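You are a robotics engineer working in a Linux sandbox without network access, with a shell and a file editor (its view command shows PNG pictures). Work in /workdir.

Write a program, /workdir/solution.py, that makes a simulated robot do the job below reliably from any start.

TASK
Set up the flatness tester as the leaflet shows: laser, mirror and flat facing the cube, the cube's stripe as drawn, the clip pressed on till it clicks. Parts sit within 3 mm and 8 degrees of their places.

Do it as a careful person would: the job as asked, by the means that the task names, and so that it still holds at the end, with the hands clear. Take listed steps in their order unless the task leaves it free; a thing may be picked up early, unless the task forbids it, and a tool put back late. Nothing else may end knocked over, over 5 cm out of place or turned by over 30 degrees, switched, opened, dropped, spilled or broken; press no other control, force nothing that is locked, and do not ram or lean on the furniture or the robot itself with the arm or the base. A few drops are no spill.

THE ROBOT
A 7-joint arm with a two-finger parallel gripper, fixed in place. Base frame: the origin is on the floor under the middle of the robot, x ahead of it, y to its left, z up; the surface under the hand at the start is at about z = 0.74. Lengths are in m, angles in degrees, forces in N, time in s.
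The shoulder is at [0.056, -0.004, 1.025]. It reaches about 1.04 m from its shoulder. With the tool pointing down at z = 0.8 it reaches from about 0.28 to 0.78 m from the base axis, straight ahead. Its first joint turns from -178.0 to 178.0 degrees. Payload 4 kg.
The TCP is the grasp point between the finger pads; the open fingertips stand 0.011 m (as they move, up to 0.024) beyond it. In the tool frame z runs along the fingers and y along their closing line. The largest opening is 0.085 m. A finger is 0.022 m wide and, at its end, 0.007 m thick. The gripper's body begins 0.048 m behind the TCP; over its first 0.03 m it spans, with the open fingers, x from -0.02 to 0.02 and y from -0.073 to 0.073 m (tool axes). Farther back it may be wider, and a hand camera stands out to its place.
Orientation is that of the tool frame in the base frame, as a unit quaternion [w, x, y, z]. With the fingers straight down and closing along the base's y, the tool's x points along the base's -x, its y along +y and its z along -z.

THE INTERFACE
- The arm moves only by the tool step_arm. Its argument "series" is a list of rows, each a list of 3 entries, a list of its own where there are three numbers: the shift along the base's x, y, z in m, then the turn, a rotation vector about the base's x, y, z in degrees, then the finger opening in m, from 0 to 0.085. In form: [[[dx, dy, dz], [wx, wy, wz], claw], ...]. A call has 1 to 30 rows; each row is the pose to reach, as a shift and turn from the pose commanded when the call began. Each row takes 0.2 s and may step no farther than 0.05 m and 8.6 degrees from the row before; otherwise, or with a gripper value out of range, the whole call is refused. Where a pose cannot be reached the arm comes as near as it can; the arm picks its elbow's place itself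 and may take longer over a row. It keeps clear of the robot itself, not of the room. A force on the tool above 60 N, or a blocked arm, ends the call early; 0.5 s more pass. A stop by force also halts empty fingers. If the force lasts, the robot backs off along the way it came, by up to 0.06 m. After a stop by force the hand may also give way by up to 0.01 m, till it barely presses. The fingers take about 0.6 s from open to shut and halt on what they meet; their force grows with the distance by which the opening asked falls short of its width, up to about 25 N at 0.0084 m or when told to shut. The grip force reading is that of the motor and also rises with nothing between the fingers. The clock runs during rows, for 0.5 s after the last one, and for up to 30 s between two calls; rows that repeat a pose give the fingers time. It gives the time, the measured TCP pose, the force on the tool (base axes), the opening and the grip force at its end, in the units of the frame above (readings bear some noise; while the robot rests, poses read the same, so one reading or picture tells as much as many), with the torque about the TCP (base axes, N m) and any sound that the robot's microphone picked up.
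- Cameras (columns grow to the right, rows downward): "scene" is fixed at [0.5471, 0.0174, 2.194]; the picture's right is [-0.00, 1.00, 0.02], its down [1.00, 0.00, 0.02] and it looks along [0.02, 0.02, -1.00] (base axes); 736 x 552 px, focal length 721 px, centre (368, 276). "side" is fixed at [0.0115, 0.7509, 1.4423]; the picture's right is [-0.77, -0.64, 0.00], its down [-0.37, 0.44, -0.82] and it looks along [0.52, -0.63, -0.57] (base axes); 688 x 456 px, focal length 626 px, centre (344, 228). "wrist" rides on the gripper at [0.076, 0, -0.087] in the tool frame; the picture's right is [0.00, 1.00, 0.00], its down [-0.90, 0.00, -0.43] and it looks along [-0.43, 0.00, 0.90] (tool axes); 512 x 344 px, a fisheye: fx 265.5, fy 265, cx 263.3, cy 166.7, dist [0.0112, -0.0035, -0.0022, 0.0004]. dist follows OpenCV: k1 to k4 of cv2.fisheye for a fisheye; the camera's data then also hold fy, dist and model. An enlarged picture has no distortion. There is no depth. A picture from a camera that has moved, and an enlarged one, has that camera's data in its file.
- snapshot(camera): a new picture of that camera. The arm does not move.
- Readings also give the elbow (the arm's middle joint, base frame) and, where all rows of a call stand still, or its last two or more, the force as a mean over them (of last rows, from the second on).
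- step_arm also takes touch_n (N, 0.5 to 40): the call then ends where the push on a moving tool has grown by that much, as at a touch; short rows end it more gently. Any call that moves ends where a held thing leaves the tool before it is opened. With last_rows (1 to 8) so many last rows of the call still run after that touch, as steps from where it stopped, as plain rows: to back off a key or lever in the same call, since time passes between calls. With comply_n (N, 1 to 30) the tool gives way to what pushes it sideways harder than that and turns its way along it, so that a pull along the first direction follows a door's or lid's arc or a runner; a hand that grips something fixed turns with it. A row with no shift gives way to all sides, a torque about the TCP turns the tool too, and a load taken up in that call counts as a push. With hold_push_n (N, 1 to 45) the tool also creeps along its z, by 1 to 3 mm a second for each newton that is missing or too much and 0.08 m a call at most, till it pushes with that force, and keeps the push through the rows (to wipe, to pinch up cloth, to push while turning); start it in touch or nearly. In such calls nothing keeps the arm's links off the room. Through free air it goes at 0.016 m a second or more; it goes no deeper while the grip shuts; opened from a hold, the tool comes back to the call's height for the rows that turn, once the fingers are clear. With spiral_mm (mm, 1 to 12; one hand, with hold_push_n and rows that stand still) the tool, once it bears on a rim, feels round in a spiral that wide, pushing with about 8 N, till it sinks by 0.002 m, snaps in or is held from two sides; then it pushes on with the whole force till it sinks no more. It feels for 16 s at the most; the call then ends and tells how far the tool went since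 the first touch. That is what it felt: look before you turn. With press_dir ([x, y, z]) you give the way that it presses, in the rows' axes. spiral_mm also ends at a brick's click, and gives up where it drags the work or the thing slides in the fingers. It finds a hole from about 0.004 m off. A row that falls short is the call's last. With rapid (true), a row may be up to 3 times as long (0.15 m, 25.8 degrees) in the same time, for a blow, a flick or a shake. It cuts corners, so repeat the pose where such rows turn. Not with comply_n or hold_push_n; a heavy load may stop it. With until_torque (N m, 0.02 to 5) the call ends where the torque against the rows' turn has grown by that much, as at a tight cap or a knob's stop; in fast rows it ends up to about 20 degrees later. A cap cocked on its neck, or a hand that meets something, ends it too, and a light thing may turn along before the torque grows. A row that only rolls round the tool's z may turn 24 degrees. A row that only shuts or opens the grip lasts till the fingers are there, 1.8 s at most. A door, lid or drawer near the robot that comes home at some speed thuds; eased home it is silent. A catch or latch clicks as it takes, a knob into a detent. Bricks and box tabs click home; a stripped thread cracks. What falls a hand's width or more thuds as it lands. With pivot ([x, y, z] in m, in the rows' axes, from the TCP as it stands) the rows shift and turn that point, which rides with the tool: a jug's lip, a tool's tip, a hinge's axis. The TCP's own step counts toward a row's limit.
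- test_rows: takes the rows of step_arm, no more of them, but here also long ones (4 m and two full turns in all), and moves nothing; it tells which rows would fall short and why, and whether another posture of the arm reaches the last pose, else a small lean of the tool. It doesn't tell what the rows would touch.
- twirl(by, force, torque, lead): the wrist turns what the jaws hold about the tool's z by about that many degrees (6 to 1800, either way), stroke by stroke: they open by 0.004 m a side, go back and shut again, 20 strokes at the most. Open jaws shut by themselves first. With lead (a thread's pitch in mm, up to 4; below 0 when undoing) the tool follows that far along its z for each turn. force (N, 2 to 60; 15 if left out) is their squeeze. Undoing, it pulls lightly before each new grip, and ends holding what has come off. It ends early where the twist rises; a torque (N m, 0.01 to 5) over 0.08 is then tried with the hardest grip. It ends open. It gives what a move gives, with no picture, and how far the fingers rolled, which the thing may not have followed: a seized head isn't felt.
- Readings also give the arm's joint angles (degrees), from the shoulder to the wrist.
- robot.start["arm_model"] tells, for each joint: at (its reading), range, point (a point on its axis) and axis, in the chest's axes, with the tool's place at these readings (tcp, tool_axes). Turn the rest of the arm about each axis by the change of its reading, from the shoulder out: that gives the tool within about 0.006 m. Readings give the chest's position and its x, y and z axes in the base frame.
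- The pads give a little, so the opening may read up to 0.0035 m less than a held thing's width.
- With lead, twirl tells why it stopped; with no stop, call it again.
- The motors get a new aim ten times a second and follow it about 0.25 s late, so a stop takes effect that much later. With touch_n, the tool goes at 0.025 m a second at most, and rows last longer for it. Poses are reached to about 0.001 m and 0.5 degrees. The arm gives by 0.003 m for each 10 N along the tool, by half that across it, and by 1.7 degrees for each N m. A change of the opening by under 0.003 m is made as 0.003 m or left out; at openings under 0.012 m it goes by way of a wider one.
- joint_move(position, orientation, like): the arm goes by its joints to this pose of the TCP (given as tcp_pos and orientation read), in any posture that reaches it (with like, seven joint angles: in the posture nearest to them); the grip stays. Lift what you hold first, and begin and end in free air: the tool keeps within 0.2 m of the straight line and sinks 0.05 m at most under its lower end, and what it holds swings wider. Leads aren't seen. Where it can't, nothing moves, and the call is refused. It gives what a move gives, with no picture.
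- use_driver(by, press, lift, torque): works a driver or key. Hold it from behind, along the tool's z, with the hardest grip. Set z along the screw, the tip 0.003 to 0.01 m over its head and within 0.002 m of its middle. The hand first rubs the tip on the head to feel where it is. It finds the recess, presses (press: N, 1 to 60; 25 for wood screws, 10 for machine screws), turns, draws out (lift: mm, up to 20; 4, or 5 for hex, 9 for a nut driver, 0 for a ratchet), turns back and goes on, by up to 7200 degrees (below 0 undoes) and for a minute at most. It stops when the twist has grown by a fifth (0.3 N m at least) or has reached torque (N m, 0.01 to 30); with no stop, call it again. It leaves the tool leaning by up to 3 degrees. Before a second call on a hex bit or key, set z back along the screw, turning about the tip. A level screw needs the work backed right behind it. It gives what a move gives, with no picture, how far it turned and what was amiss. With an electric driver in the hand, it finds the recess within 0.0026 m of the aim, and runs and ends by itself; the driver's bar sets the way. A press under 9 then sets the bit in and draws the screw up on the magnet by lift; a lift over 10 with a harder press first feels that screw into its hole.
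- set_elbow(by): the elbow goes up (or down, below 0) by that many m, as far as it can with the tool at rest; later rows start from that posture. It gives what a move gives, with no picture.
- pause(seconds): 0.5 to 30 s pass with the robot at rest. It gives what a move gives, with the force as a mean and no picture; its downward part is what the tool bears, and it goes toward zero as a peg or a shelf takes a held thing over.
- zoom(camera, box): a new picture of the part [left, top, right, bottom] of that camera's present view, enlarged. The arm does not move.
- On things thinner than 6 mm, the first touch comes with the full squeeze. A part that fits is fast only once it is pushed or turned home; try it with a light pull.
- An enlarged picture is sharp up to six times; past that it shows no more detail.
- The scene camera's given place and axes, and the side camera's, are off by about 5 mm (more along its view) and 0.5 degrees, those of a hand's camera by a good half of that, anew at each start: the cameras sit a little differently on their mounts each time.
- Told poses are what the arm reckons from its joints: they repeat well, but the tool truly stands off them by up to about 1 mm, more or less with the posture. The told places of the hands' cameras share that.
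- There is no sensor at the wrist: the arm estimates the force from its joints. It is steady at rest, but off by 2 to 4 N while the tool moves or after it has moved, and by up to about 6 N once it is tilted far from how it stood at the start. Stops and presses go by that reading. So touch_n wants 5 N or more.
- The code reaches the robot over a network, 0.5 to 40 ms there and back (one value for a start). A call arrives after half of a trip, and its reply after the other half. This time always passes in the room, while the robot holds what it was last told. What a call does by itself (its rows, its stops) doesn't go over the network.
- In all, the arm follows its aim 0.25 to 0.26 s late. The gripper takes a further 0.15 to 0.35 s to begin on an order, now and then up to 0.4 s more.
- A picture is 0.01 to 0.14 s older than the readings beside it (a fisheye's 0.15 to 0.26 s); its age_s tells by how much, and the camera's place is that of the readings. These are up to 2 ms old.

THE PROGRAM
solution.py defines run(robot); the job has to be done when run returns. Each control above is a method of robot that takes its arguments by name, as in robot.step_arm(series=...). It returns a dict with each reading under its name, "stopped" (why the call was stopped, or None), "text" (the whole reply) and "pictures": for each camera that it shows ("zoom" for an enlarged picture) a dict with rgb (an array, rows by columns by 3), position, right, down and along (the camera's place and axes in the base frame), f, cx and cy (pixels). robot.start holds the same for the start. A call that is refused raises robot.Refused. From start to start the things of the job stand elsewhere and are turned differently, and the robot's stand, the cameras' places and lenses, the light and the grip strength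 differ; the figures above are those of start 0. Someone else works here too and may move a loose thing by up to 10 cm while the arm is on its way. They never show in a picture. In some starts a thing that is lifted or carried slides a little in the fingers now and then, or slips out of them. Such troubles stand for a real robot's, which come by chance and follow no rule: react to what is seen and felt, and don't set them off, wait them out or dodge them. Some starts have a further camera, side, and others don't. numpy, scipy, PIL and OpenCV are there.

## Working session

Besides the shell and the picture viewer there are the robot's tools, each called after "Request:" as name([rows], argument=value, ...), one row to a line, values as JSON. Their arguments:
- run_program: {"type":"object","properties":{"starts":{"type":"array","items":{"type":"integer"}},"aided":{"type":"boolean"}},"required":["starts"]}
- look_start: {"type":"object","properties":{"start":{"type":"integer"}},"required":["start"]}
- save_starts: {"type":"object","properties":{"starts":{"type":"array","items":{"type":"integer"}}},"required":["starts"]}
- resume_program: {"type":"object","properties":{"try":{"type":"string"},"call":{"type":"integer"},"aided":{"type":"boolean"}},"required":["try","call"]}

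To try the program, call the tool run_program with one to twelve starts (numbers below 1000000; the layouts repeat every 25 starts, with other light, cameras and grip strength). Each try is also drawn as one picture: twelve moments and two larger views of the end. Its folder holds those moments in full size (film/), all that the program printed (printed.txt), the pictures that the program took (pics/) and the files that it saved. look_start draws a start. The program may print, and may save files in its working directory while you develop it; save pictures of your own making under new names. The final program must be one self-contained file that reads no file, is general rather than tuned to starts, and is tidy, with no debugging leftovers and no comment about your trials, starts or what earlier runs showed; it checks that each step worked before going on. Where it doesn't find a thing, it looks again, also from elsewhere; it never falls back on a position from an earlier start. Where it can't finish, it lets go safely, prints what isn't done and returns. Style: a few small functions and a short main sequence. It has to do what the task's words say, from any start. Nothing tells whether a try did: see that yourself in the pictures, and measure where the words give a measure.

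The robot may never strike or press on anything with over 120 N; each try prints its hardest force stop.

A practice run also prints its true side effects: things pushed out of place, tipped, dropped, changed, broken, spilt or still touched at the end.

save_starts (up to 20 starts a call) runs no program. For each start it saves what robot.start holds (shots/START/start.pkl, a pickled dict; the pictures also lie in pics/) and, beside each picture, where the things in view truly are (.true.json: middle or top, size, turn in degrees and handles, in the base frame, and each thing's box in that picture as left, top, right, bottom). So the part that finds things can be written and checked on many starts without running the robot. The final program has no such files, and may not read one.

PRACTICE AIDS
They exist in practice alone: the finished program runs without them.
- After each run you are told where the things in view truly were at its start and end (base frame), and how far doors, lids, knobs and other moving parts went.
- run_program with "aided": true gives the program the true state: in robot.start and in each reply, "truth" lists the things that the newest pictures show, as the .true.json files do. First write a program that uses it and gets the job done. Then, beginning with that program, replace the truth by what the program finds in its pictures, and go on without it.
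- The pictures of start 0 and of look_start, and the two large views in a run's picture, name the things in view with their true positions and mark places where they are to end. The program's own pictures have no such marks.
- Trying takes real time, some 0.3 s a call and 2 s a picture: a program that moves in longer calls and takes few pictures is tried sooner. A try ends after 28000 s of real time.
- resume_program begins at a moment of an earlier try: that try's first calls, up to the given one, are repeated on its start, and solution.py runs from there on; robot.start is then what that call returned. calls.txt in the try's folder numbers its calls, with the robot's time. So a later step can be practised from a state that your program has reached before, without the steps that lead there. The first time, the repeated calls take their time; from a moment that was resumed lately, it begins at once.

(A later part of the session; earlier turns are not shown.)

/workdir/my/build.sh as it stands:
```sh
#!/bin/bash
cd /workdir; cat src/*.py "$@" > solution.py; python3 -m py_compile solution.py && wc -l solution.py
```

```bash
cd /workdir; cat src/e_bench.py src/f_survey.py
```

```text
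# ---------------------------------------------------------------- the bench

class Bench:
    """What is known of the things on the bench."""

    def __init__(self):
        self.board, self.block = Part('board', BOARD), Part('slotted block', BLOCK, sides=(UP,))
        self.parts = leaflet_steps(self.board)
        self.clutter = np.full(Ground.SIZE, TABLE + .07, np.float32)

    def things(self, *but):
        return [(p.shape, p.pose) for p in (self.board, self.block, *self.parts) if p.pose is not None and p not in but]

    def heights(self, *but):
        solids = [carry(pose, solid) for shape, pose in self.things(*but) for solid in shape.solids]
        if self.board.pose is not None:
            solids += [carry(self.board.pose, ring(pin + UP * 24, 3, n=6) / 1000) for pin in PINS]
        heights = np.full(Ground.SIZE, TABLE, np.float32)
        for solid in sorted(solids, key=lambda solid: solid[:, 2].max()):
            cv2.fillConvexPoly(heights, cv2.convexHull(Ground.cells(solid)[:, ::-1].astype(np.int32)), max(solid[:, 2].max(), TABLE))
        return heights

    def ground(self, *but):
        return Ground(np.maximum(self.heights(*but), self.clutter))

    def map_clutter(self, edges):
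        """Takes the edges that the known things don't account for, filled in, as the rest of what stands here."""
        known = cv2.dilate(self.heights(), Ground.disc(.014))
        for operation, radius in ((cv2.MORPH_CLOSE, .035), (cv2.MORPH_OPEN, .004)):
            edges = np.where((known > TABLE + .001) & (edges < known + .025), np.float32(TABLE), edges)
            edges = cv2.morphologyEx(edges, operation, Ground.disc(radius))
        self.clutter = edges

    def floor(self, point):
        """The height of the table, the board or the block under a point."""
        low = np.array([[*point[:2], TABLE + .008]])
        return max([TABLE + thing.shape.high[2] for thing in (self.board, self.block)
                    if thing.pose is not None and thing.shape.contains(carry(inv(thing.pose), low))[0]], default=TABLE)

    def vacant(self, part, pose):
        """Whether a part could lie so without being sunk in the table or in something else."""
        points = carry(pose, part.shape.inside)
        taken = [shape.contains(carry(inv(at), points)) for shape, at in self.things(part)]
        return np.any([points[:, 2] < TABLE, *taken], 0).mean() < .33

    def free_spots(self, part, near):
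        """Poses on an open piece of the table, in easy reach, where a part can be gripped afresh."""
        merit = self.ground(part).openness(TABLE) - norm(Ground.PLACES - near[:2], axis=2) / 30
        merit[(Ground.PLACES[..., 0] < .36) | (abs(Ground.PLACES[..., 1]) > .5)] = -1
        x, y = Ground.PLACES[np.unravel_index(merit.argmax(), merit.shape)]
        return [part.shape.resting(up, yaw, (x, y, TABLE)) for up in part.sides for yaw in range(0, 360, 20)]

    def shift(self, part, pose):
        """Gives a part a new pose; what is fitted to it goes along."""
        for rider in self.parts:
            if rider.fitted and rider.host is part:
                self.shift(rider, pose @ inv(part.pose) @ rider.pose)
        part.pose = pose


def station(radius, azimuth, pitch):
    """A tool pose from which the camera looks down on the bench."""
    pose = tool_pose((0, 0, 0), 180 + azimuth, pitch)
    return nudged(pose, carry(spin(azimuth), np.array([radius, 0, TABLE + .4])) - carry(pose, CAMERA))


STATIONS = [station(radius, azimuth, pitch) for radius, pitch, azimuths in (
    (.44, 20, (35, 5, -25)), (.56, 25, (-35, -10, 15, 42)), (.66, 35, (52, 25, 0, -22, -42)),
    (.77, 40, (-42, -24, -6, 12, 30, 48))) for azimuth in azimuths]
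HOME = station(.58, 0, 15)


def viewpoint(point, distance, like, ground, hand):
    """A tool pose, turned much like the given one, that has the point in clear sight beyond the fingers."""
    tools = np.array([tool_pose(point, heading, pitch) @ frame((-.012, 0, -distance))
                      for heading in range(0, 360, 10) for pitch in range(-40, 61, 10)])
    sights = unit(point - carry(tools, CAMERA[None])[:, 0])
    slant = np.degrees(np.arccos(-sights[:, 2]))
    turn = np.degrees(Rotation.from_matrix(tools[:, :3, :3] @ like[:3, :3].T).magnitude())
    cost = strain(tools) + turn / 30 + lean(tools) / 30 + (np.maximum(abs(slant - 30) - 10, 0) / 12) ** 2
    lines = point - sights[:, None] * np.linspace(.06, .2, 8)[:, None]
    cost += 5 * (ground.overlap(lines, .016) > 0) + 50 * (ground.overlap(carry(tools, hand), .016) > -.015)
    if cost.min() > 50 and distance < .3:
        return viewpoint(point, distance + .04, like, ground, hand)
    return tools[cost.argmin()]


def camera_error(sightings):
    """From (camera pose, board pose) pairs: the turn and shift of the camera that make them agree, and the board's pose."""
    first = sightings[0][1]

    def unpack(x):
        return frame(x[:3] / 1000, x[3:6]), spin(x[6], x[7], x[8], TABLE + x[9] / 1000)

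    def misfit(x):
        fix, board = unpack(x)
        off = [carry(camera @ fix @ inv(camera) @ seen, BOARD.corners) - carry(board, BOARD.corners) for camera, seen in sightings]
        return np.r_[1000 * np.ravel(off), x[:3] / 4, x[3:6], x[9]]

    start = np.r_[np.zeros(6), np.degrees(np.arctan2(first[1, 0], first[0, 0])), first[:2, 3], 0]
    return unpack(least_squares(misfit, start, loss='soft_l1').x)


# ---------------------------------------------------------------- the survey

SEARCH_ORDER = (BLOCK, FACED_PLATE, CLEAR_PLATE, SEAT, LASER, CRADLE, CUBE, CLIP, HOLDER)    # hardest to mistake first


class Overhead:
    """A view's sharp edges as if seen straight down from its eye, to be laid on the map at any height."""
    PIXEL, SIZE = .0015, 760

    def __init__(self, view):
        self.eye, n = view.eye, self.SIZE
        level = View({'rgb': None, 'f': (self.eye[2] - TABLE) / self.PIXEL, 'cx': n / 2, 'cy': n / 2},
                     frame(self.eye, unit(np.array([1., 1, 0])) * 180))
        source = view.project(self.eye + level.rays(np.dstack(np.mgrid[:n, :n][::-1]))).astype(np.float32)
        free = np.pad(np.ones(np.array(view.rgb.shape[:2]) - 2, np.uint8), 1)
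        for shape, at in view.blinds:
            for solid in shape.solids:
                cv2.fillConvexPoly(free, cv2.convexHull(view.project(carry(at, solid)).astype(np.int32)), 0)
        valid = cv2.remap(cv2.erode(free, np.ones((7, 7))), source, None, cv2.INTER_NEAREST).astype(np.float32)
        slopes = np.dstack(gradients(cv2.remap(view.rgb, source, None, cv2.INTER_LINEAR)))
        sharp = np.maximum(norm(slopes, axis=2) - .9 * norm(cv2.GaussianBlur(slopes, (0, 0), 2.5), axis=2), 0)
        edges = cv2.GaussianBlur(unit(slopes) * (valid * sharp / np.hypot(sharp, .08))[..., None], (0, 0), .6)
        self.layer = np.dstack([edges, dot(edges, edges), valid])

    def placing(self, z):
        """The affine map from the map's cells to the layer's pixels, for things at this height."""
        pixel = self.PIXEL * (self.eye[2] - z) / (self.eye[2] - TABLE)
        return np.c_[np.eye(2) * Ground.CELL / pixel, ((Ground.ORIGIN - self.eye[:2]) / pixel + self.SIZE / 2 - .5)[::-1]]


def edge_points(views):
    """Points on the edges of things: where the views agree best when laid over each other at a height."""
    overheads, points = [Overhead(view) for view in views], []
    for z in TABLE + np.arange(-.003, .28, .003):
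        total = np.zeros(Ground.SIZE + (8,), np.float32)
        for overhead in overheads:
            total += cv2.warpAffine(overhead.layer, overhead.placing(z), Ground.SIZE[::-1], flags=cv2.INTER_LINEAR | cv2.WARP_INVERSE_MAP)
        count = total[..., 7]
        shared = np.einsum('ijk,ijk->ij', total[..., :6], total[..., :6]) - total[..., 6]
        score = cv2.GaussianBlur(shared / (count * (count - 1) + 2), (0, 0), .7) * (count > 2.5)
        cells = np.argwhere(score > .2)
        points.append(np.c_[Ground.ORIGIN + cells * Ground.CELL, np.full(len(cells), z), score[tuple(cells.T)]])
    points = np.vstack(points)
    wins, seen = np.zeros((2, len(points)))
    for overhead in overheads:
        pixels = (points[:, :2] - overhead.eye[:2]) * (overhead.eye[2] - TABLE) / (overhead.eye[2] - points[:, 2:3])
        pixels = tuple(np.clip(pixels / Overhead.PIXEL + Overhead.SIZE / 2, 0, Overhead.SIZE - 1).astype(int).T)
        best = np.zeros((Overhead.SIZE,) * 2, np.float32)
        np.maximum.at(best, pixels, points[:, 3])
        valid = overhead.layer[pixels][:, 7]
        wins, seen = wins + valid * (points[:, 3] > .88 * cv2.dilate(best, np.ones((3, 3)))[pixels]), seen + valid
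    return points[wins >= .42 * seen, :3]


def edge_heights(views):
    """A map of how high the edges of things lie, without stray specks."""
    points = edge_points(views)
    voxels = (*Ground.cells(points).T, np.rint((points[:, 2] - TABLE) / .003).astype(int) + 1)
    filled = np.zeros(Ground.SIZE + (voxels[2].max() + 1,), bool)
    filled[voxels] = True
    line = ndimage.label(filled, np.ones((3, 3, 3)))[0][voxels]
    points, heights = points[np.bincount(line)[line] >= 16], np.full(Ground.SIZE, TABLE, np.float32)
    np.maximum.at(heights, tuple(Ground.cells(points).T), points[:, 2])
    return heights


def best_views(views, point, radius):
    """The views that show the surroundings of a point, the sharpest and fullest first."""
    around, rated = point + ring((0, 0, 0), radius, n=12), []
    for view in views:
        shown = view.shows(view.project(around))
        for shape, at in view.blinds:
            shown &= ~shape.hides(carry(inv(at), around), carry(inv(at), view.eye))
        rated += [(norm(point - view.eye) / shown.mean() ** 2, view)] if shown.mean() > .5 else []
    return [view for _, view in sorted(rated, key=lambda r: r[0])]


def support(views, part, pose, others):
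    """How well the best few views agree with a part's lying about so, and the pose fitted to them."""
    shape = part.shape
    best = best_views(views, carry(pose, shape.middle), shape.radius)[:4]
    if not best:
        return 0., pose
    pose = fit(best[0], shape, pose, LYING, others, shape.radius / 12)
    score = sum(agreement(view, shape, fit(view, shape, pose, LYING / 20, others, 0), others) for view in best) / (len(best) + .3)
    coloured = part.colour in [colour(best[0], shape, pose @ spin(turn), others) for turn in (0, 180)]
    return score + .25 * coloured, pose


def ranked(views, part, poses, others):
    return [pose for _, pose in sorted((support(views, part, pose, others) for pose in poses), key=lambda found: -found[0])]


def hunt(views, shape, rests, places, span, possible=lambda pose: True):
    """Tries resting poses within `span` of each place; gives the best matches, two at a spot at the most."""
    matches, distinct = [], []
    for place in places:
        for view in best_views(views, place + UP * shape.middle[2], shape.radius + span / 2)[:1]:
            found = search(view, shape, [frame(place) @ rest for rest in rests], span)
            matches += [match for match in found[:8] if possible(match[1])]
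    for _, pose in sorted(matches, key=lambda match: -match[0])[:400]:
        if sum(norm(carry(pose, shape.middle) - carry(p, shape.middle)) < .02 for p in distinct) < 2:
            distinct.append(pose)
    return distinct


class Finder:
    """Looks for lost parts in a set of views, all over the bench or only round a point."""

    def __init__(self, views, bench, near=None):
        self.views, self.bench, self.matches = views, bench, {}
        if near is None:
            self.grid = box(np.arange(.3, .95, .07), np.arange(-.52, .7, .07), [0])
        else:
            self.grid = near * (1, 1, 0) + box(*[np.arange(-.105, .11, .07)] * 2, [0])

    def lying(self, part, up, lift):
        """Matches for the part with this axis up, `lift` above what is under it."""
        shape, floor, key = part.shape, self.bench.floor, (part.shape, tuple(up), lift)

        def borne(pose):
            return abs(carry(pose, shape.corners)[:, 2].min() - lift - floor(carry(pose, shape.middle))) < .006

        if key not in self.matches:
            cell = box((-.035, .035), (-.035, .035), [0])
            places = [point + UP * (z + lift) for point in self.grid for z in {floor(corner) for corner in point + cell}]
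            rests = [shape.resting(up, yaw) for yaw in range(0, 180 if abs(up[2]) > .99 and 180 in part.turns else 360, 10)]
            self.matches[key] = hunt(self.views, shape, rests, places, .05, borne)
        return self.matches[key]

    def slotted(self, part):
        """Matches for a plate that stands in the block."""
        block = self.bench.block.pose
        if block is None or part.shape not in (FACED_PLATE, CLEAR_PLATE):
            return []
        return hunt(self.views, part.shape, [frame(-block[:3, 3]) @ block], carry(block, SLOTS), .018)

    def leads(self, part, sides, lift=0.):
        """Poses in which the part may lie with one of these axes up, the likeliest first."""
        ground, found = self.bench.ground(part), []
        for poses in [self.slotted(part)] + [self.lying(part, up, lift) for up in sides]:
            in_the_open = (pose for pose in poses if ground.overlap(carry(pose, part.shape.middle)[None], 0) < .065)
            found += itertools.islice((pose for pose in in_the_open if self.bench.vacant(part, pose)), 16)
        return ranked(self.views, part, found, self.bench.things(part))[:4]
```

```bash
cd /workdir; cat src/g_task.py
```

```text
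# ---------------------------------------------------------------- finding things

class Scout:
    """Finds and measures the things on the bench with the hand camera."""

    def __init__(self, robot):
        self.arm, self.bench = Arm(robot), Bench()
        self.held, self.in_hand, self.edges, self.surveys = None, None, None, 0

    def hand(self):
        width = self.arm.reply['grip_width']
        return hand_points(*sorted((width, self.arm.opening or width)))

    def travel(self, goal):
        load = [carry(self.in_hand, self.held.shape.points[::3])] if self.held else []
        self.arm.travel(goal, self.bench.ground(), np.vstack([self.hand(), *load]))

    def straighten(self):
        """Brings the arm back to its usual posture, well above the bench."""
        with suppress(Trouble):
            self.travel(HOME)
        self.arm.untwist([HOME, *STATIONS[3:7]])

    def go(self, goal):
        self.travel(goal)
        if self.arm.twisted(limit=100):
            self.straighten()
            self.travel(goal)

    def face(self, point, distance, like=None):
        self.go(viewpoint(point, distance, self.arm.pose if like is None else like, self.bench.ground(), self.hand()))

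    def frame_up(self, shape, pose, margin):
        corners = carry(pose, shape.corners)
        return self.arm.zoom(np.vstack([corners + step for step in box(*[(-margin, margin)] * 3)]))

    def look(self, part, like=None, distance=.075, margin=.006):
        self.face(part.centre(), distance, like)
        return self.frame_up(part.shape, part.pose, margin)

    def look_around(self, point):
        views, point = [], np.r_[point[:2], TABLE + .02]
        for heading in (120, 180, 240):
            self.face(point, .17, tool_pose(point, bearing(point) + heading))
            views.append(self.arm.zoom(point + ring((0, 0, 0), .16)))
        return Finder(views, self.bench, point)

    def locate(self, part, view, turns=range(-8, 9, 4), span=.008):
        """Measures a part that lies about where it is thought to; tells whether it is there."""
        shape, others = part.shape, self.bench.things(part)
        guesses = [nudged(part.pose, turn=UP * turn, about=shape.middle) for turn in turns]
        pose = measure(view, shape, guesses, span, LYING, others)
        if agreement(view, shape, pose, others) > .68:
            leaning = fit(view, shape, pose, LOOSE, others, .0015)
        else:
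            leaning = measure_leaning(view, shape, pose, span, others)
        if evidence(view, shape, leaning, others) > 1.15 * max(evidence(view, shape, pose, others), 0) + CLEARLY:
            pose = leaning
        there = believed(agreement(view, shape, pose, others), pose, part.pose, shape.middle) and self.bench.vacant(part, pose)
        if there:
            part.pose = pose
        return there

    def identify(self, part):
        """Looks from several sides: tells whether this part lies at its pose, and settles which way round."""
        shape, others, twins = part.shape, self.bench.things(part), part.shape.twins()
        natural, across = bearing(part.centre()) + 135, np.degrees(np.arctan2(part.pose[1, 1], part.pose[0, 1]))
        heading = natural + wrap(4 * (across + 45 - natural)) / 4
        tally, best = 10. * (np.arange(len(twins)) == 0), 0
        if part.up is not None:
            tally += 300 * (part.pose @ twins)[:, 2, :3] @ part.up
        for n, turn in enumerate((0, 90, 180, -90)):
            view = self.look(part, tool_pose((0, 0, 0), heading + turn), margin=.012)
            there = self.locate(part, view) if n else self.locate(part, view, range(0, 360, 6), .014)
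            if not there or not (n or self.match_colour(part, view)):
                return False
            rivals = part.pose @ inv(twins[best]) @ twins
            tally += [evidence(view, shape, fit(view, shape, rival, LYING / 10, others, 0), others) for rival in rivals]
            best = tally.argmax()
            part.pose, part.unsure = rivals[best], (tally > tally[best] - CLEARLY).sum() > 1
            if n and not part.unsure:
                break
        return True

    def match_colour(self, part, view):
        """Tells whether the part has the colour it should, and turns its pose so that the colour is at its +x end."""
        for way in (part.pose, part.pose @ spin(180)):
            if part.colour in (None, colour(view, part.shape, way, self.bench.things(part))):
                part.pose = way
                return True
        return False

    def leads(self, part, overview):
        """Poses in which a lost part may lie, the likeliest first; looks for more only when asked for them."""
        sides = part.sides if part.up is None else [part.up]
        spotted = overview.leads(part, sides) if overview else []
        yield from spotted[:1]
        if spotted or part.last_seen is not None:
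            point = carry(spotted[0], part.shape.middle) if part.last_seen is None else part.last_seen
            nearby = self.look_around(point)
            yield from nearby.leads(part, sides)[:2]
            yield from spotted[1:]
            part.up = None
            if part.host and part.host.pose is not None and norm((part.goals()[0][:3, 3] - point)[:2]) < .06:
                yield raised(part.goals()[0], part.depth / 3)
            yield from nearby.leads(part, part.sides)
            yield from nearby.leads(part, part.sides, .025)
        yield from overview.leads(part, part.sides) if overview else []

    def find(self, part, overview):
        for pose in self.leads(part, overview):
            found = False
            try:
                part.pose = pose
                found = self.identify(part)
            finally:
                part.pose = part.pose if found else None
            if found:
                return
        raise Trouble(f'the {part.name} was not found')

    def sight_board(self, guesses, span, like=None, distance=.2):
        """Looks at the whole board; gives the camera's pose and the board's, or None if it isn't there."""
        board = self.bench.board
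        view, others = self.look(board, like, distance), self.bench.things(board)
        pose = measure(view, BOARD, guesses, span, 2 * LOOSE, others)
        return (view.pose, pose) if agreement(view, BOARD, pose, others) > .68 else None

    def board_is_there(self):
        pose = self.bench.board.pose
        sighting = None if pose is None else self.sight_board([pose], .015)
        return sighting is not None and norm(carry(sighting[1], BOARD.corners) - carry(pose, BOARD.corners), axis=1).max() < .007

    def find_board(self, views):
        """Finds the board, and from several looks at it, how the camera really sits on the hand."""
        board, sightings = self.bench.board, []
        found = hunt(views, BOARD, [spin(yaw) for yaw in range(0, 360, 5)], box((.45, .7), (-.25, 0, .25), [TABLE]), .14)
        self.bench.shift(board, ranked(views, board, found[:6], ())[0])
        for heading, pitch, distance in ((90, 20, .24), (90, 0, .12), (180, 30, .2), (180, 0, .12), (270, 0, .12), (270, 20, .24)):
            guesses = [board.pose @ spin(turn + way) for turn in (-1.5, 0, 1.5) for way in (0, 180)]
            like = tool_pose((0, 0, 0), bearing(board.centre()) + heading, pitch)
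            sighting = self.sight_board(guesses, .012 if sightings else .035, like, distance)
            if sighting:
                sightings.append(sighting)
                self.bench.shift(board, levelled(sighting[1], BOARD.middle))
        if len(sightings) < 4:
            raise Trouble('the board was not found')
        fix, pose = camera_error(sightings)
        self.bench.shift(board, pose)
        self.arm.mount = self.arm.mount @ fix
        return [View(view.picture, view.pose @ fix, view.blinds) for view in views]

    def survey(self, board_known):
        """Takes pictures of the whole bench, each time from slightly other places."""
        views, aside = [], spin((0, 5, -5)[self.surveys % 3])
        self.surveys += 1
        for pose in STATIONS:
            self.go(aside @ pose)
            views.append(self.arm.snapshot())
        views = views if board_known else self.find_board(views)
        self.edges = edge_heights(views)
        self.bench.map_clutter(self.edges)
        return Finder(views, self.bench)

    def take_stock(self, near):
        """Checks the things near a point, or without one those on the whole bench, and finds those that are lost."""
        bench, board_known = self.bench, self.board_is_there()
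        overview = None if board_known and near is not None else self.survey(board_known)
        things = sorted((bench.block, *bench.parts), key=lambda part: SEARCH_ORDER.index(part.shape))
        for part in things:
            if part.pose is not None and (overview or norm((part.centre() - near)[:2]) < .11):
                if not self.locate(part, self.look(part)):
                    part.lose()
        for part in things:
            if part.pose is None:
                self.find(part, overview)
                if overview:
                    bench.map_clutter(self.edges)
        for part in bench.parts:
            part.check_place()


# ---------------------------------------------------------------- the job

HOVER = .028                                         # above the rim, where a part is lined up with its place
FIRM = 40                                            # the hardest push on the clip, in newtons


class Job(Scout):
    """Moves the parts to their places."""

    def __init__(self, robot):
        super().__init__(robot)
        self.grasp_sets, self.taken_from = {}, None

    def grasps(self, part):
        if part.shape not in self.grasp_sets:
            self.grasp_sets[part.shape] = Grasps(part)
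        return self.grasp_sets[part.shape]

    def plan(self, part):
        """The grasp to use, if any, the pose to take the part to, and whether that is its place or only a free spot."""
        grasps, ground = self.grasps(part), self.bench.ground(part)

        def direct(start, beat):
            choice = (beat, None, None)
            for goal in part.goals():
                cost, k = grasps.best([start, goal], ground, self.arm.pose, choice[0])
                choice = choice if k is None else (cost, k, goal)
            return choice

        best = (*direct(part.pose, np.inf), True)
        if best[0] > 8:
            for spot in self.bench.free_spots(part, part.centre()):
                rest = direct(spot, 14)[0] + 6 - 3 * spot[2, 2]
                cost, k = grasps.best([part.pose, spot], ground, self.arm.pose, best[0] - rest)
                best = best if k is None else (cost + rest, k, spot, False)
        return best[1:]

    def push(self, part):
        """Pushes a part that can't be gripped where it lies into the open."""
        arm, stroke = self.arm, plan_push(part, self.bench.ground(), self.bench.ground(part))
        if stroke is None:
            raise Trouble(f'there is no room to grip the {part.name}')
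        start, end = stroke
        arm.grip(0)
        self.go(raised(start, .04))
        if not arm.slide(start, step=.005, touch_n=8):
            arm.slide(end, step=.005, touch_n=10)
            way = unit(gap(start, end)[0])
            part.pose = nudged(part.pose, way * PUSH)
            arm.slide(nudged(arm.pose, -way * .01))
        arm.slide(raised(arm.pose, .06), step=.015)
        arm.opening = .085
        part.lose()
        self.find(part, None)

    def take_hold(self, part, k):
        """Shuts the fingers on a part, which sets it level if it sits in its place; gives its pose in the hand."""
        arm, grasps = self.arm, self.grasps(part)
        width, tool = grasps.widths[grasps.axes[k]], part.pose @ grasps.poses[k]
        opening = arm.opening = min(width + 2 * MARGIN, .085)
        lowest = carry(tool, grasps.points[grasps.axes[k]])[:, 2].min()
        self.go(raised(tool, carry(part.pose, part.shape.corners)[:, 2].max() + .008 - lowest))
        if not self.locate(part, self.frame_up(part.shape, part.pose, .006)):
            raise Trouble(f'the {part.name} is not where it was')
        pose = levelled(part.pose, part.shape.middle) if part.fitted else part.pose
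        tool = pose @ grasps.poses[k]
        arm.slide(raised(tool, arm.pose[2, 3] - tool[2, 3]))
        if arm.slide(tool, step=.005, touch_n=10):
            grasps.shun(k)
            raise Trouble(f'the fingers met something at the {part.name}')
        in_hand = inv(arm.pose) @ pose
        if not -.0045 < arm.grip(0) - width < .002:
            arm.grip(opening)
            grasps.shun(k)
            raise Trouble(f'the fingers missed the {part.name}')
        part.pose = pose
        return in_hand

    def let_go(self):
        self.arm.grip(self.arm.reply['grip_width'] + 2 * MARGIN + .001)
        self.arm.slide(raised(self.arm.aim, .024), step=.013)

    def pick(self, part, k):
        self.in_hand = self.take_hold(part, k)
        self.held, self.taken_from = part, part.pose
        part.lose()
        if self.arm.slide(raised(self.arm.aim, .02), step=.011):
            raise Trouble(f'the {part.name} did not come up')

    def tool_for(self, pose):
        """The tool pose that brings what is held to this pose."""
        tool = pose @ inv(self.in_hand)
        if not in_range(tool) or self.bench.ground().overlap(carry(tool, self.hand()), 0) > .001:
            raise Trouble(f'the {self.held.name} has slid too far in the fingers')
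        return tool

    def measure_held(self, view):
        """Measures how the part sits in the fingers; tells whether that worked."""
        shape, view = self.held.shape, View(view.picture, inv(self.arm.pose) @ view.pose, [(view.blinds[0][0], np.eye(4))])
        sight = unit(carry(self.in_hand, shape.middle) - view.eye)

        def best(turns, slack):
            guesses = [nudged(self.in_hand, sight * depth, Y * turn, shape.middle)
                       for turn in turns for depth in np.arange(-.003, .016, .003)]
            return measure(view, shape, guesses, (.002, .014), slack, normal=sight)

        slid, turned = best([0], SLIDING), best(range(-45, 46, 5), SWIVELLING)
        pose = turned if evidence(view, shape, turned) > evidence(view, shape, slid) + CLEARLY else slid
        seen = believed(agreement(view, shape, pose), pose, self.in_hand, shape.middle)
        if seen:
            self.in_hand = pose
        return seen

    def line_up(self, goal):
        """Holds the part over its place, measures both, and gives the place anew."""
        part, host = self.held, self.held.host
        on_host = inv(host.pose) @ goal
        self.go(raised(goal, part.depth + HOVER) @ inv(self.in_hand))
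        around = carry(goal, box((-.03, .03), (-.03, .03), [0]))
        view = self.arm.zoom(np.vstack([carry(self.arm.pose @ self.in_hand, 1.2 * part.shape.corners), around]))
        if not self.measure_held(view):
            raise Trouble(f'the {part.name} is not in the hand as it was')
        others = [*self.bench.things(host), (part.shape, self.arm.pose @ self.in_hand)]
        if host.shape is BOARD:
            slack = np.r_[.003, .003, .0005, .03, .03, .3]
            pose = measure(view, BOARD_CLOSE, [host.pose], .006, slack, others, focus=(goal[:3, 3], .045))
            score = min(agreement(view, BOARD_CLOSE, pose, others), 1.5 * agreement(view, BOARD, pose, others))
        else:
            pose = measure(view, host.shape, [host.pose], .006, LYING / 3, others)
            score = agreement(view, host.shape, pose, others)
        if not believed(score, pose, host.pose, on_host[:3, 3]):
            raise Trouble(f'the {host.name} is not where it was')
        self.bench.shift(host, levelled(pose, about=on_host[:3, 3]))
        return host.pose @ on_host

    def insert(self, goal):
        arm, part = self.arm, self.held
        for _ in range(3):
            goal = self.line_up(goal)
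            tool = self.tool_for(goal)
            if arm.slide(raised(tool, part.depth + .004)):
                raise Trouble(f'the {part.name} did not get to its place')
            if 'left the tool' in (arm.slide(raised(tool, -.0015), step=.002, touch_n=8) or ''):
                raise Trouble(f'the {part.name} slipped out')
            if arm.pose[2, 3] - tool[2, 3] < max(.003, part.depth / 4):
                return self.release(goal)
            arm.slide(raised(arm.pose, part.depth), step=.008)
        raise Trouble(f'the {part.name} will not go in')

    def set_down(self, spot):
        self.go(raised(spot, .025) @ inv(self.in_hand))
        self.measure_held(self.frame_up(self.held.shape, self.arm.pose @ self.in_hand, .01))
        self.lower(spot, self.tool_for(spot))

    def lower(self, spot, tool):
        self.go(raised(tool, .02))
        self.arm.slide(raised(tool, -.002), step=.003, touch_n=8)
        self.release(spot)

    def put_down(self):
        """Lays what is held on a free spot, in whichever way suits the grip."""
        spots, ground = np.array(self.bench.free_spots(self.held, self.arm.pose[:3, 3])), self.bench.ground()
        self.measure_held(self.frame_up(self.held.shape, self.arm.pose @ self.in_hand, .01))
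        tools = spots @ inv(self.in_hand)
        costs = effort(tools) + [crowding(ground, points) for points in carry(tools, self.hand())]
        costs += 3 - 3 * spots[:, 2, 2] + .3 * (1 - tools[:, :3, 0] @ self.arm.pose[:3, 0])
        hanging = tool_pose(spots[0][:3, 3], 180) @ self.in_hand
        anyhow = raised(hanging, TABLE - carry(hanging, self.held.shape.corners)[:, 2].min())
        spot = spots[costs.argmin()] if np.isfinite(costs.min()) else anyhow
        self.lower(spot, spot @ inv(self.in_hand))

    def release(self, pose):
        part, self.held = self.held, None
        part.pose = self.taken_from
        self.bench.shift(part, pose)
        self.let_go()

    def inspect(self, part):
        """Sees that a part still sits in its place; gives the picture."""
        view = self.look(part)
        if not (self.locate(part, view) and part.check_place()):
            part.fitted = False
            raise Trouble(f'the {part.name} has left its place')
        return view

    def install(self, part):
        """Takes a part to its place, by way of a free spot if need be, and sees that it sits there."""
        for _ in range(6):
            k, target, final = self.plan(part)
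            if k is None:
                self.push(part)
                continue
            self.pick(part, k)
            (self.insert if final else self.set_down)(target)
            part.up = None
            if not (self.identify(part) if part.unsure else self.locate(part, self.look(part))):
                raise Trouble(f'the {part.name} did not stay where it was put')
            if part.check_place(tilt=5):
                return
        raise Trouble(f'the {part.name} is not in its place')

    def level(self, laser):
        """The laser can roll in its cradle; a squeeze on an end block sets it level again."""
        for _ in range(4):
            view, flat = self.inspect(laser), levelled(laser.pose, LASER.middle)
            rolled = [nudged(flat, turn=flat[:3, 0] * roll, about=LASER.middle) for roll in range(-32, 33, 4)]
            laser.pose = measure(view, LASER, rolled, .004, LOOSE / 2, self.bench.things(laser))
            k = self.grasps(laser).best([flat], self.bench.ground(laser), self.arm.pose, axes=[1])[1]
            if lean(laser.pose) < 3.5 or k is None:
                return
            self.take_hold(laser, k)
            self.let_go()

    def press(self, clip):
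        """Pushes the clip down with the shut fingertips till it clicks."""
        arm, ground = self.arm, self.bench.ground()
        arm.grip(0)
        top = carry(clip.pose, UP * clip.shape.high[2])
        tools = np.array([tool_pose(top, heading, pitch) @ frame((.01 * np.sign(pitch), 0, -tip_length(0)))
                          for heading in range(0, 360, 15) for pitch in range(-40, 41, 10)])
        room = [crowding(ground, points) for points in carry(raised(tools, .006), self.hand())]
        costs = 2 * effort(tools) + room + .3 * (1 - tools[:, :3, 0] @ arm.pose[:3, 0])
        if np.isinf(costs.min()):
            raise Trouble('there is no room to press the clip')
        tool = tools[costs.argmin()]
        self.go(raised(tool, .012))
        arm.slide(raised(tool, -.003), step=.002, touch_n=6)
        for _ in range(14):
            if arm.clicked or norm(arm.reply['force']) > FIRM or arm.pose[2, 3] < tool[2, 3] - .008:
                break
            arm.slide(raised(arm.aim, -.003))
        arm.slide(raised(tool, .03), step=.01)
        arm.grip(.085)
        self.inspect(clip)
        if not arm.clicked:
            raise Trouble('the clip has not clicked home')

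    def assemble(self):
        """Does the steps that are still to do, then looks each part over once more."""
        laser = next(part for part in self.bench.parts if part.shape is LASER)
        for part in self.bench.parts:
            if not part.fitted:
                self.arm.clicked &= part.shape is not CLIP
                self.install(part)
                if part.shape in (LASER, CLIP):
                    self.level(laser)
            if part.shape is CLIP and not self.arm.clicked:
                self.press(part)
        self.level(laser)
        for part in self.bench.parts:
            self.inspect(part)

    def free_hand(self):
        """Gets the hand empty, open and clear, with the arm in its usual posture."""
        arm = self.arm
        if self.held and arm.grip(0) < .003:
            self.held.last_seen, self.held.up, self.held = arm.pose[:3, 3], None, None
        arm.slide(raised(arm.pose, max(TABLE + .14 - arm.pose[2, 3], 0)), step=.015)
        if arm.twisted():
            self.straighten()
        if self.held:
            self.put_down()
        arm.opening = .085

    def undone(self):
        parts = [f'{part.name} in its place' for part in self.bench.parts if not part.fitted]
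        return parts + ['clip clicked'] * (not self.arm.clicked)


def run(robot):
    job, trouble_at, failures = Job(robot), None, 0
    for _ in range(24):
        to_do, stocked = len(job.undone()), False
        try:
            job.free_hand()
            job.take_stock(trouble_at)
            stocked = True
            job.assemble()
            break
        except (Trouble, robot.Refused) as trouble:
            print(f'Looking again: {trouble}')
            failures = 1 if len(job.undone()) < to_do else failures + 1
            trouble_at = job.arm.pose[:3, 3] if stocked and failures % 3 else None
    try:
        job.free_hand()
        job.go(HOME)
    except (Trouble, robot.Refused) as trouble:
        print(f'Could not draw back: {trouble}')
    print('Not done: ' + ', '.join(job.undone()) if job.undone() else 'The flatness tester is set up.')
```

```bash
cd /workdir; cat my/dbg.py; cat my/lg.sh my/mv.sh my/mkstate.py
```

```text
# ======== dev logging
import time as _t, pickle as _pk, sys as _sys
np.set_printoptions(precision=2, suppress=True, linewidth=200)
_T0 = _t.time(); _N = [0]; _LOG = []
_print = print
_OUT = open('log.txt', 'w')
_MAXT = 5
def _p(*a): _print('[%4d]' % (_t.time() - _T0), *a, flush=True, file=_OUT)
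import warnings as _w; _w.filterwarnings('ignore', 'Gimbal')
def _ps(P): return '%s %s' % (np.round(P[:3, 3] * 1000, 1), np.round(Rotation.from_matrix(P[:3, :3]).as_euler('ZYX', degrees=True), 1))
_follow = Arm.follow
def follow(self, poses, **o):
    r = _follow(self, poses, **o); s, t = gap(poses[-1], self.pose); R = self.reply
    extra = [l for l in R['text'].split('\n') if l.split(':')[0] not in ('mean force', "joints allow a turn about the tool's z of", 'clock','tcp_pos','orientation','force','wrist_torque','grip_width','finger_force','joint angles','elbow','chest position','chest axes')]
    _p('   mv%d' % len(poses), np.round(self.pose[:3, 3] * 1000, 1), np.round(tool_angles(self.pose)).astype(int), 'e', np.round(s * 1000, 1), '%.1f' % norm(t), 'F', R['force'], 'w%.1f' % (R['grip_width'] * 1000), 'J', np.round(R['joint angles']).astype(int), 't%d' % R['clock'], o or '', [l[:110] for l in extra] or '')
    return r
Arm.follow = follow
_NAMES = {id(v): k for k, v in list(globals().items()) if isinstance(v, Shape)}
def _draw(view, shape, pose, others, name):
    im = cv2.resize(np.ascontiguousarray(view.rgb[..., ::-1]), None, fx=1.5, fy=1.5, interpolation=cv2.INTER_CUBIC)
    im = np.clip(255 * (im / 255.) ** .7, 0, 255).astype(np.uint8)
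    seen, px, n = view.outline(shape, pose, others)
    ok = np.abs(edge_offsets(view, px, n, 3)) < max(.8, .00025 / view.pixel_size(pose[:3, 3]))
    for p, o in zip(px, ok): cv2.circle(im, tuple(np.rint(((p + .5) * 1.5 - .5) * 16).astype(int)), 14, (0, 255, 0) if o else (0, 0, 255), -1, cv2.LINE_AA, 4)
    cv2.imwrite(name, im)
def _note(caller, view, shape, start, pose, others):
    _N[0] += 1; nm = _NAMES.get(id(shape), '?')
    d = carry(pose, shape.middle) - carry(start, shape.middle); score = agreement(view, shape, pose, others)
    _p(' fit#%d' % _N[0], caller, nm, 'score %.2f/%d' % (score, evidence(view, shape, pose, others)), _ps(pose), 'moved', np.round(d * 1000, 1), np.round(gap(start, pose)[1], 1))
    _draw(view, shape, pose, others, 'f%03d_%s_%s.jpg' % (_N[0], caller, nm))
    _LOG.append(dict(n=_N[0], caller=caller, name=nm, pic=view.picture, cam=view.pose, start=start, pose=pose, score=score, others=[(_NAMES.get(id(s)), p) for s, p in others], blinds=[(s.solids, p) for s, p in view.blinds]))
_measure = measure
def measure(view, shape, guesses, span, slack, others=(), **k):
    pose = _measure(view, shape, guesses, span, slack, others, **k); caller = _sys._getframe(1).f_code.co_name
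    if caller != 'measure_leaning': _note(caller, view, shape, guesses[len(guesses) // 2], pose, others)
    return pose
_ml = measure_leaning
def measure_leaning(view, shape, start, span, others):
    pose = _ml(view, shape, start, span, others); _note('lean', view, shape, start, pose, others); return pose
def _trace(cls, *names):
    for name in names:
        def make(f, name):
            def g(self, *a, **k):
                _p(name.upper(), *[x.name for x in a if isinstance(x, Part)])
                r = f(self, *a, **k)
                if name in ('identify', 'find'): _p(' ->', name, r, _ps(a[0].pose), 'unsure' * bool(a[0].unsure))
                if name == 'measure_held': _p(' -> held', r, _ps(self.in_hand))
                if name == 'untwist': _p(' -> J', self.reply['joint angles'])
                return r
            return g
        setattr(cls, name, make(getattr(cls, name), name))
_trace(Job, 'push', 'level', 'take_hold', 'straighten', 'pick', 'insert', 'set_down', 'put_down', 'release', 'install', 'find_board', 'press', 'survey', 'free_hand', 'find', 'identify', 'look_around', 'take_stock', 'measure_held')
_trace(Arm, 'untwist')
_plan = Job.plan
def plan(self, part):
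    r = _plan(self, part)
    if r[0] is None: _p(' plan: none'); return r
    g = self.grasps(part); k = r[0]; gr = self.bench.ground(part)
    _p(' plan', part.name, 'axis', g.axes[k], 'costs %.1f' % g.costs[k], [('%.1f' % effort(P @ g.poses[k:k + 1])[0], float(g.room_cost(k, P, gr)), np.round(tool_angles(P @ g.poses[k])).tolist()) for P in (part.pose, r[1])], 'tcp', np.round(g.poses[k][:3, 3] * 1000, 1), _ps(r[1]), r[2:])
    return r
Job.plan = plan
_TR = [0]
class _Enough(BaseException): pass
def print(*a):
    _p('PRINT', *a); _print(*a); _TR[0] += 1
    if _TR[0] > _MAXT: raise _Enough()
_eh = edge_heights; _S = [0]; _JOB = []
def edge_heights(views):
    E = _eh(views); _S[0] += 1; b = _JOB[0].bench
    _pk.dump(dict(views=[dict(pic=v.picture, cam=v.pose, tool=v.blinds[0][1], fingers=v.blinds[0][0].solids) for v in views], edges=E,
                  parts={p.name: (p.pose, p.last_seen, p.fitted) for p in (b.board, b.block, *b.parts)}), open('survey%d.pkl' % _S[0], 'wb'))
    return E
_init = Job.__init__
def init(self, robot): _JOB.append(self); _init(self, robot)
Job.__init__ = init
_run = run
def run(robot):
    try: _run(robot)
    except _Enough: _print('enough')
    finally:
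        _pk.dump(_LOG, open('fits.pkl', 'wb'))
        if _JOB: b = _JOB[0].bench; _pk.dump({p.name: (p.pose, p.last_seen, p.fitted) for p in (b.board, b.block, *b.parts)} | {'mount': _JOB[0].arm.mount}, open('end.pkl', 'wb'))
#!/bin/bash
# lg.sh run from to : log without moves
grep -v '    mv' /workdir/runs/$1/log.txt | sed -n "$2,$3p" | sed -E 's/ +/ /g; s/\[ /[/g; s/ \]/]/g; s/score //' | cut -c1-${4:-150}
#!/bin/bash
# mv.sh run pattern before after : raw log around a pattern
grep -m1 -B$3 -A$4 -- "$2" /workdir/runs/$1/log.txt | sed -E 's/ +/ /g; s/\[ /[/g; s/ \]/]/g; s/score //; s/np.float64//g' | cut -c1-${5:-190}
# mkstate.py RUN : writes my/state.py, which preloads the bench from that run's end (dev only)
import sys,pickle,base64,glob,numpy as np
R='/workdir/runs/'+sys.argv[1]+'/'
e=pickle.load(open(R+'end.pkl','rb'))
if 'mount' not in e:
    v=pickle.load(open(sorted(glob.glob(R+'survey*.pkl'))[-1],'rb'))['views'][0]; e['mount']=np.linalg.inv(v['tool'])@v['cam']
open('/workdir/my/state.py','w').write('''
import base64 as _b64
_ST = _pk.loads(_b64.b64decode(%r))
_init2 = Job.__init__
def init2(self, robot):
    robot.start = dict(robot.pause(seconds=.5), pictures=robot.snapshot(camera='wrist')['pictures'])
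    _init2(self, robot); b = self.bench; self.arm.mount = _ST['mount']
    for p in (b.board, b.block, *b.parts): p.pose, p.last_seen, p.fitted = _ST[p.name]
Job.__init__ = init2
''' % base64.b64encode(pickle.dumps(e)).decode())
```

```bash
cd /workdir; my/build.sh my/dbg.py
```

```text
1591 solution.py
```

Request:
run_program(starts=[1,10,11,3])

```text
start 1: the program ran to its end; ended at 856 s after 401 calls; force stops 0; side effects: none; picture: runs/019_start1/film.png
truly, at the start (base frame, m): breadboard middle [0.676, -0.031, 0.752], turned -92.0 degrees; slotted holder middle [0.367, -0.133, 0.757], turned 31.0 degrees; gold flat middle [0.554, -0.244, 0.768], turned -88.0 degrees; slotted holder middle [0.736, -0.242, 0.757], turned 70.0 degrees; blue lens middle [0.592, -0.243, 0.768], turned -88.0 degrees; slotted holder middle [0.382, -0.231, 0.757], turned 102.0 degrees; white screen middle [0.63, -0.242, 0.768], turned -88.0 degrees; slotted holder middle [0.811, -0.398, 0.757], turned 53.0 degrees; green mirror middle [0.668, -0.241, 0.768], turned -88.0 degrees; cube seat middle [0.648, 0.281, 0.753], turned 125.0 degrees; splitter cube middle [0.482, 0.05, 0.752], turned -33.0 degrees; laser cradle middle [0.457, 0.28, 0.756], turned 98.0 degrees; laser middle [0.812, 0.232, 0.752], turned -128.0 degrees; laser clip middle [0.49, 0.148, 0.749], turned -77.0 degrees; slotted block middle [0.611, -0.243, 0.749], turned -88.0 degrees; disk rest middle [0.555, -0.405, 0.752], turned 90.0 degrees
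truly, at the end (base frame, m): breadboard middle [0.676, -0.031, 0.752], turned -92.0 degrees; slotted holder middle [0.605, -0.059, 0.773], turned 88.0 degrees; gold flat middle [0.746, -0.063, 0.789], turned -93.0 degrees; slotted holder middle [0.745, -0.064, 0.773], turned 87.0 degrees; blue lens middle [0.678, 0.001, 0.789], turned -2.0 degrees; slotted holder middle [0.678, 0.002, 0.773], turned -2.0 degrees; white screen middle [0.605, -0.058, 0.789], turned -92.0 degrees; slotted holder middle [0.672, -0.139, 0.773], turned 178.0 degrees; green mirror middle [0.673, -0.14, 0.789], turned 178.0 degrees; cube seat middle [0.675, -0.061, 0.769], turned 87.0 degrees; splitter cube middle [0.676, -0.06, 0.788], turned 87.0 degrees; laser cradle middle [0.68, 0.067, 0.772], turned 87.0 degrees; laser middle [0.679, 0.064, 0.788], turned -93.0 degrees; laser clip middle [0.68, 0.067, 0.79], turned -93.0 degrees; slotted block middle [0.611, -0.243, 0.749], turned -88.0 degrees; leaflet middle [0.9, -0.075, 0.873], turned -88.0 degrees
The flatness tester is set up.

start 10: the program ran to its end; ended at 923 s after 438 calls; force stops 0; side effects: none; picture: runs/019_start10/film.png
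truly, at the start (base frame, m): breadboard middle [0.617, 0.102, 0.752], turned -88.0 degrees; slotted holder middle [0.455, 0.073, 0.757], turned 178.0 degrees; gold flat middle [0.503, -0.136, 0.768], turned -110.0 degrees; slotted holder middle [0.394, 0.136, 0.757], turned 77.0 degrees; blue lens middle [0.538, -0.149, 0.768], turned -110.0 degrees; slotted holder middle [0.409, -0.047, 0.757], turned -143.0 degrees; white screen middle [0.574, -0.162, 0.768], turned -110.0 degrees; slotted holder middle [0.37, -0.138, 0.757], turned 70.0 degrees; green mirror middle [0.61, -0.175, 0.768], turned -110.0 degrees; cube seat middle [0.692, 0.418, 0.753], turned -123.0 degrees; splitter cube middle [0.434, 0.262, 0.752], turned 67.0 degrees; laser cradle middle [0.351, 0.231, 0.756], turned 136.0 degrees; laser middle [0.618, 0.322, 0.752], turned -97.0 degrees; laser clip middle [0.758, 0.316, 0.749], turned -11.0 degrees; slotted block middle [0.556, -0.155, 0.749], turned -110.0 degrees; leaflet middle [0.857, 0.02, 0.873], turned -92.0 degrees
truly, at the end (base frame, m): breadboard middle [0.617, 0.102, 0.752], turned -88.0 degrees; slotted holder middle [0.689, 0.074, 0.773], turned -87.0 degrees; gold flat middle [0.689, 0.074, 0.789], turned -87.0 degrees; slotted holder middle [0.616, 0.134, 0.773], turned 2.0 degrees; blue lens middle [0.616, 0.134, 0.789], turned 2.0 degrees; slotted holder middle [0.622, -0.006, 0.773], turned 3.0 degrees; white screen middle [0.549, 0.069, 0.789], turned -88.0 degrees; slotted holder middle [0.549, 0.069, 0.773], turned 92.0 degrees; green mirror middle [0.622, -0.006, 0.789], turned -177.0 degrees; cube seat middle [0.619, 0.072, 0.769], turned 93.0 degrees; splitter cube middle [0.619, 0.072, 0.788], turned 93.0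 degrees; laser cradle middle [0.614, 0.2, 0.772], turned 92.0 degrees; laser middle [0.615, 0.197, 0.788], turned -88.0 degrees; laser clip middle [0.614, 0.2, 0.79], turned 92.0 degrees; slotted block middle [0.556, -0.155, 0.749], turned -110.0 degrees; leaflet middle [0.857, 0.02, 0.873], turned -92.0 degrees
Looking again: the flat is not in the hand as it was
The flatness tester is set up.

start 11: the program ran to its end; ended at 1340 s after 717 calls; force stops 0; side effects: none; picture: runs/019_start11/film.png
truly, at the start (base frame, m): breadboard middle [0.699, 0.142, 0.752], turned -88.0 degrees; slotted holder middle [0.533, -0.037, 0.757], turned -80.0 degrees; gold flat middle [0.65, -0.097, 0.768], turned -87.0 degrees; slotted holder middle [0.823, -0.226, 0.757], turned -74.0 degrees; blue lens middle [0.688, -0.096, 0.768], turned -87.0 degrees; slotted holder middle [0.388, -0.219, 0.757], turned -59.0 degrees; white screen middle [0.726, -0.094, 0.768], turned -87.0 degrees; slotted holder middle [0.47, -0.089, 0.757], turned 14.0 degrees; green mirror middle [0.764, -0.092, 0.768], turned -87.0 degrees; cube seat middle [0.48, 0.284, 0.753], turned -4.0 degrees; splitter cube middle [0.798, 0.389, 0.752], turned -114.0 degrees; laser cradle middle [0.559, 0.523, 0.756], turned 32.0 degrees; laser middle [0.428, 0.178, 0.752], turned -151.0 degrees; laser clip middle [0.528, 0.19, 0.749], turned -48.0 degrees
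truly, at the end (base frame, m): breadboard middle [0.699, 0.142, 0.752], turned -88.0 degrees; slotted holder middle [0.698, 0.175, 0.773], turned -178.0 degrees; gold flat middle [0.77, 0.114, 0.789], turned -88.0 degrees; slotted holder middle [0.702, 0.034, 0.773], turned 2.0 degrees; blue lens middle [0.698, 0.175, 0.789], turned -178.0 degrees; slotted holder middle [0.63, 0.109, 0.773], turned -88.0 degrees; white screen middle [0.631, 0.109, 0.789], turned -88.0 degrees; slotted holder middle [0.77, 0.114, 0.773], turned -88.0 degrees; green mirror middle [0.703, 0.033, 0.789], turned -178.0 degrees; cube seat middle [0.7, 0.112, 0.769], turned 93.0 degrees; splitter cube middle [0.7, 0.112, 0.788], turned -87.0 degrees; laser cradle middle [0.696, 0.24, 0.772], turned -87.0 degrees; laser middle [0.696, 0.237, 0.788], turned -86.0 degrees; laser clip middle [0.696, 0.24, 0.79], turned -87.0 degrees; slotted block middle [0.707, -0.095, 0.749], turned -87.0 degrees; disk rest middle [0.555, -0.255, 0.752], turned 90.0 degrees
Looking again: the arm fell short
Looking again: the arm fell short
Looking again: the arm fell short
The flatness tester is set up.

start 3: the program ran to its end; ended at 1413 s after 621 calls; force stops 0; side effects: none; picture: runs/019_start3/film.png
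truly, at the start (base frame, m): breadboard middle [0.682, 0.102, 0.752], turned -88.0 degrees; slotted holder middle [0.507, 0.087, 0.757], turned -102.0 degrees; gold flat middle [0.623, -0.113, 0.768], turned -87.0 degrees; slotted holder middle [0.497, -0.159, 0.757], turned -155.0 degrees; blue lens middle [0.661, -0.111, 0.768], turned -87.0 degrees; slotted holder middle [0.555, -0.228, 0.757], turned 167.0 degrees; white screen middle [0.699, -0.109, 0.768], turned -87.0 degrees; slotted holder middle [0.768, -0.188, 0.757], turned 151.0 degrees; green mirror middle [0.737, -0.107, 0.768], turned -87.0 degrees; cube seat middle [0.592, 0.455, 0.753], turned 89.0 degrees; splitter cube middle [0.503, 0.358, 0.752], turned 74.0 degrees; laser cradle middle [0.444, 0.051, 0.756], turned 109.0 degrees; laser middle [0.766, 0.389, 0.752], turned 169.0 degrees; laser clip middle [0.764, 0.326, 0.749], turned 125.0 degrees; slotted block middle [0.68, -0.11, 0.749], turned -87.0 degrees; disk rest middle [0.555, -0.305, 0.752], turned 90.0 degrees
truly, at the end (base frame, m): breadboard middle [0.682, 0.102, 0.752], turned -88.0 degrees; slotted holder middle [0.613, 0.069, 0.773], turned -88.0 degrees; gold flat middle [0.753, 0.074, 0.789], turned -88.0 degrees; slotted holder middle [0.753, 0.074, 0.773], turned 92.0 degrees; blue lens middle [0.681, 0.134, 0.789], turned 3.0 degrees; slotted holder middle [0.681, 0.134, 0.773], turned -177.0 degrees; white screen middle [0.614, 0.069, 0.789], turned -88.0 degrees; slotted holder middle [0.686, -0.007, 0.773], turned -178.0 degrees; green mirror middle [0.687, -0.007, 0.789], turned -178.0 degrees; cube seat middle [0.683, 0.071, 0.769], turned 92.0 degrees; splitter cube middle [0.684, 0.071, 0.788], turned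 -88.0 degrees; laser cradle middle [0.678, 0.2, 0.772], turned 92.0 degrees; laser middle [0.677, 0.197, 0.788], turned -88.0 degrees; laser clip middle [0.678, 0.2, 0.79], turned -88.0 degrees; slotted block middle [0.68, -0.11, 0.749], turned -87.0 degrees; disk rest middle [0.555, -0.305, 0.752], turned 90.0 degrees
Looking again: the flat was not found
Looking again: the flat was not found
The flatness tester is set up.
```

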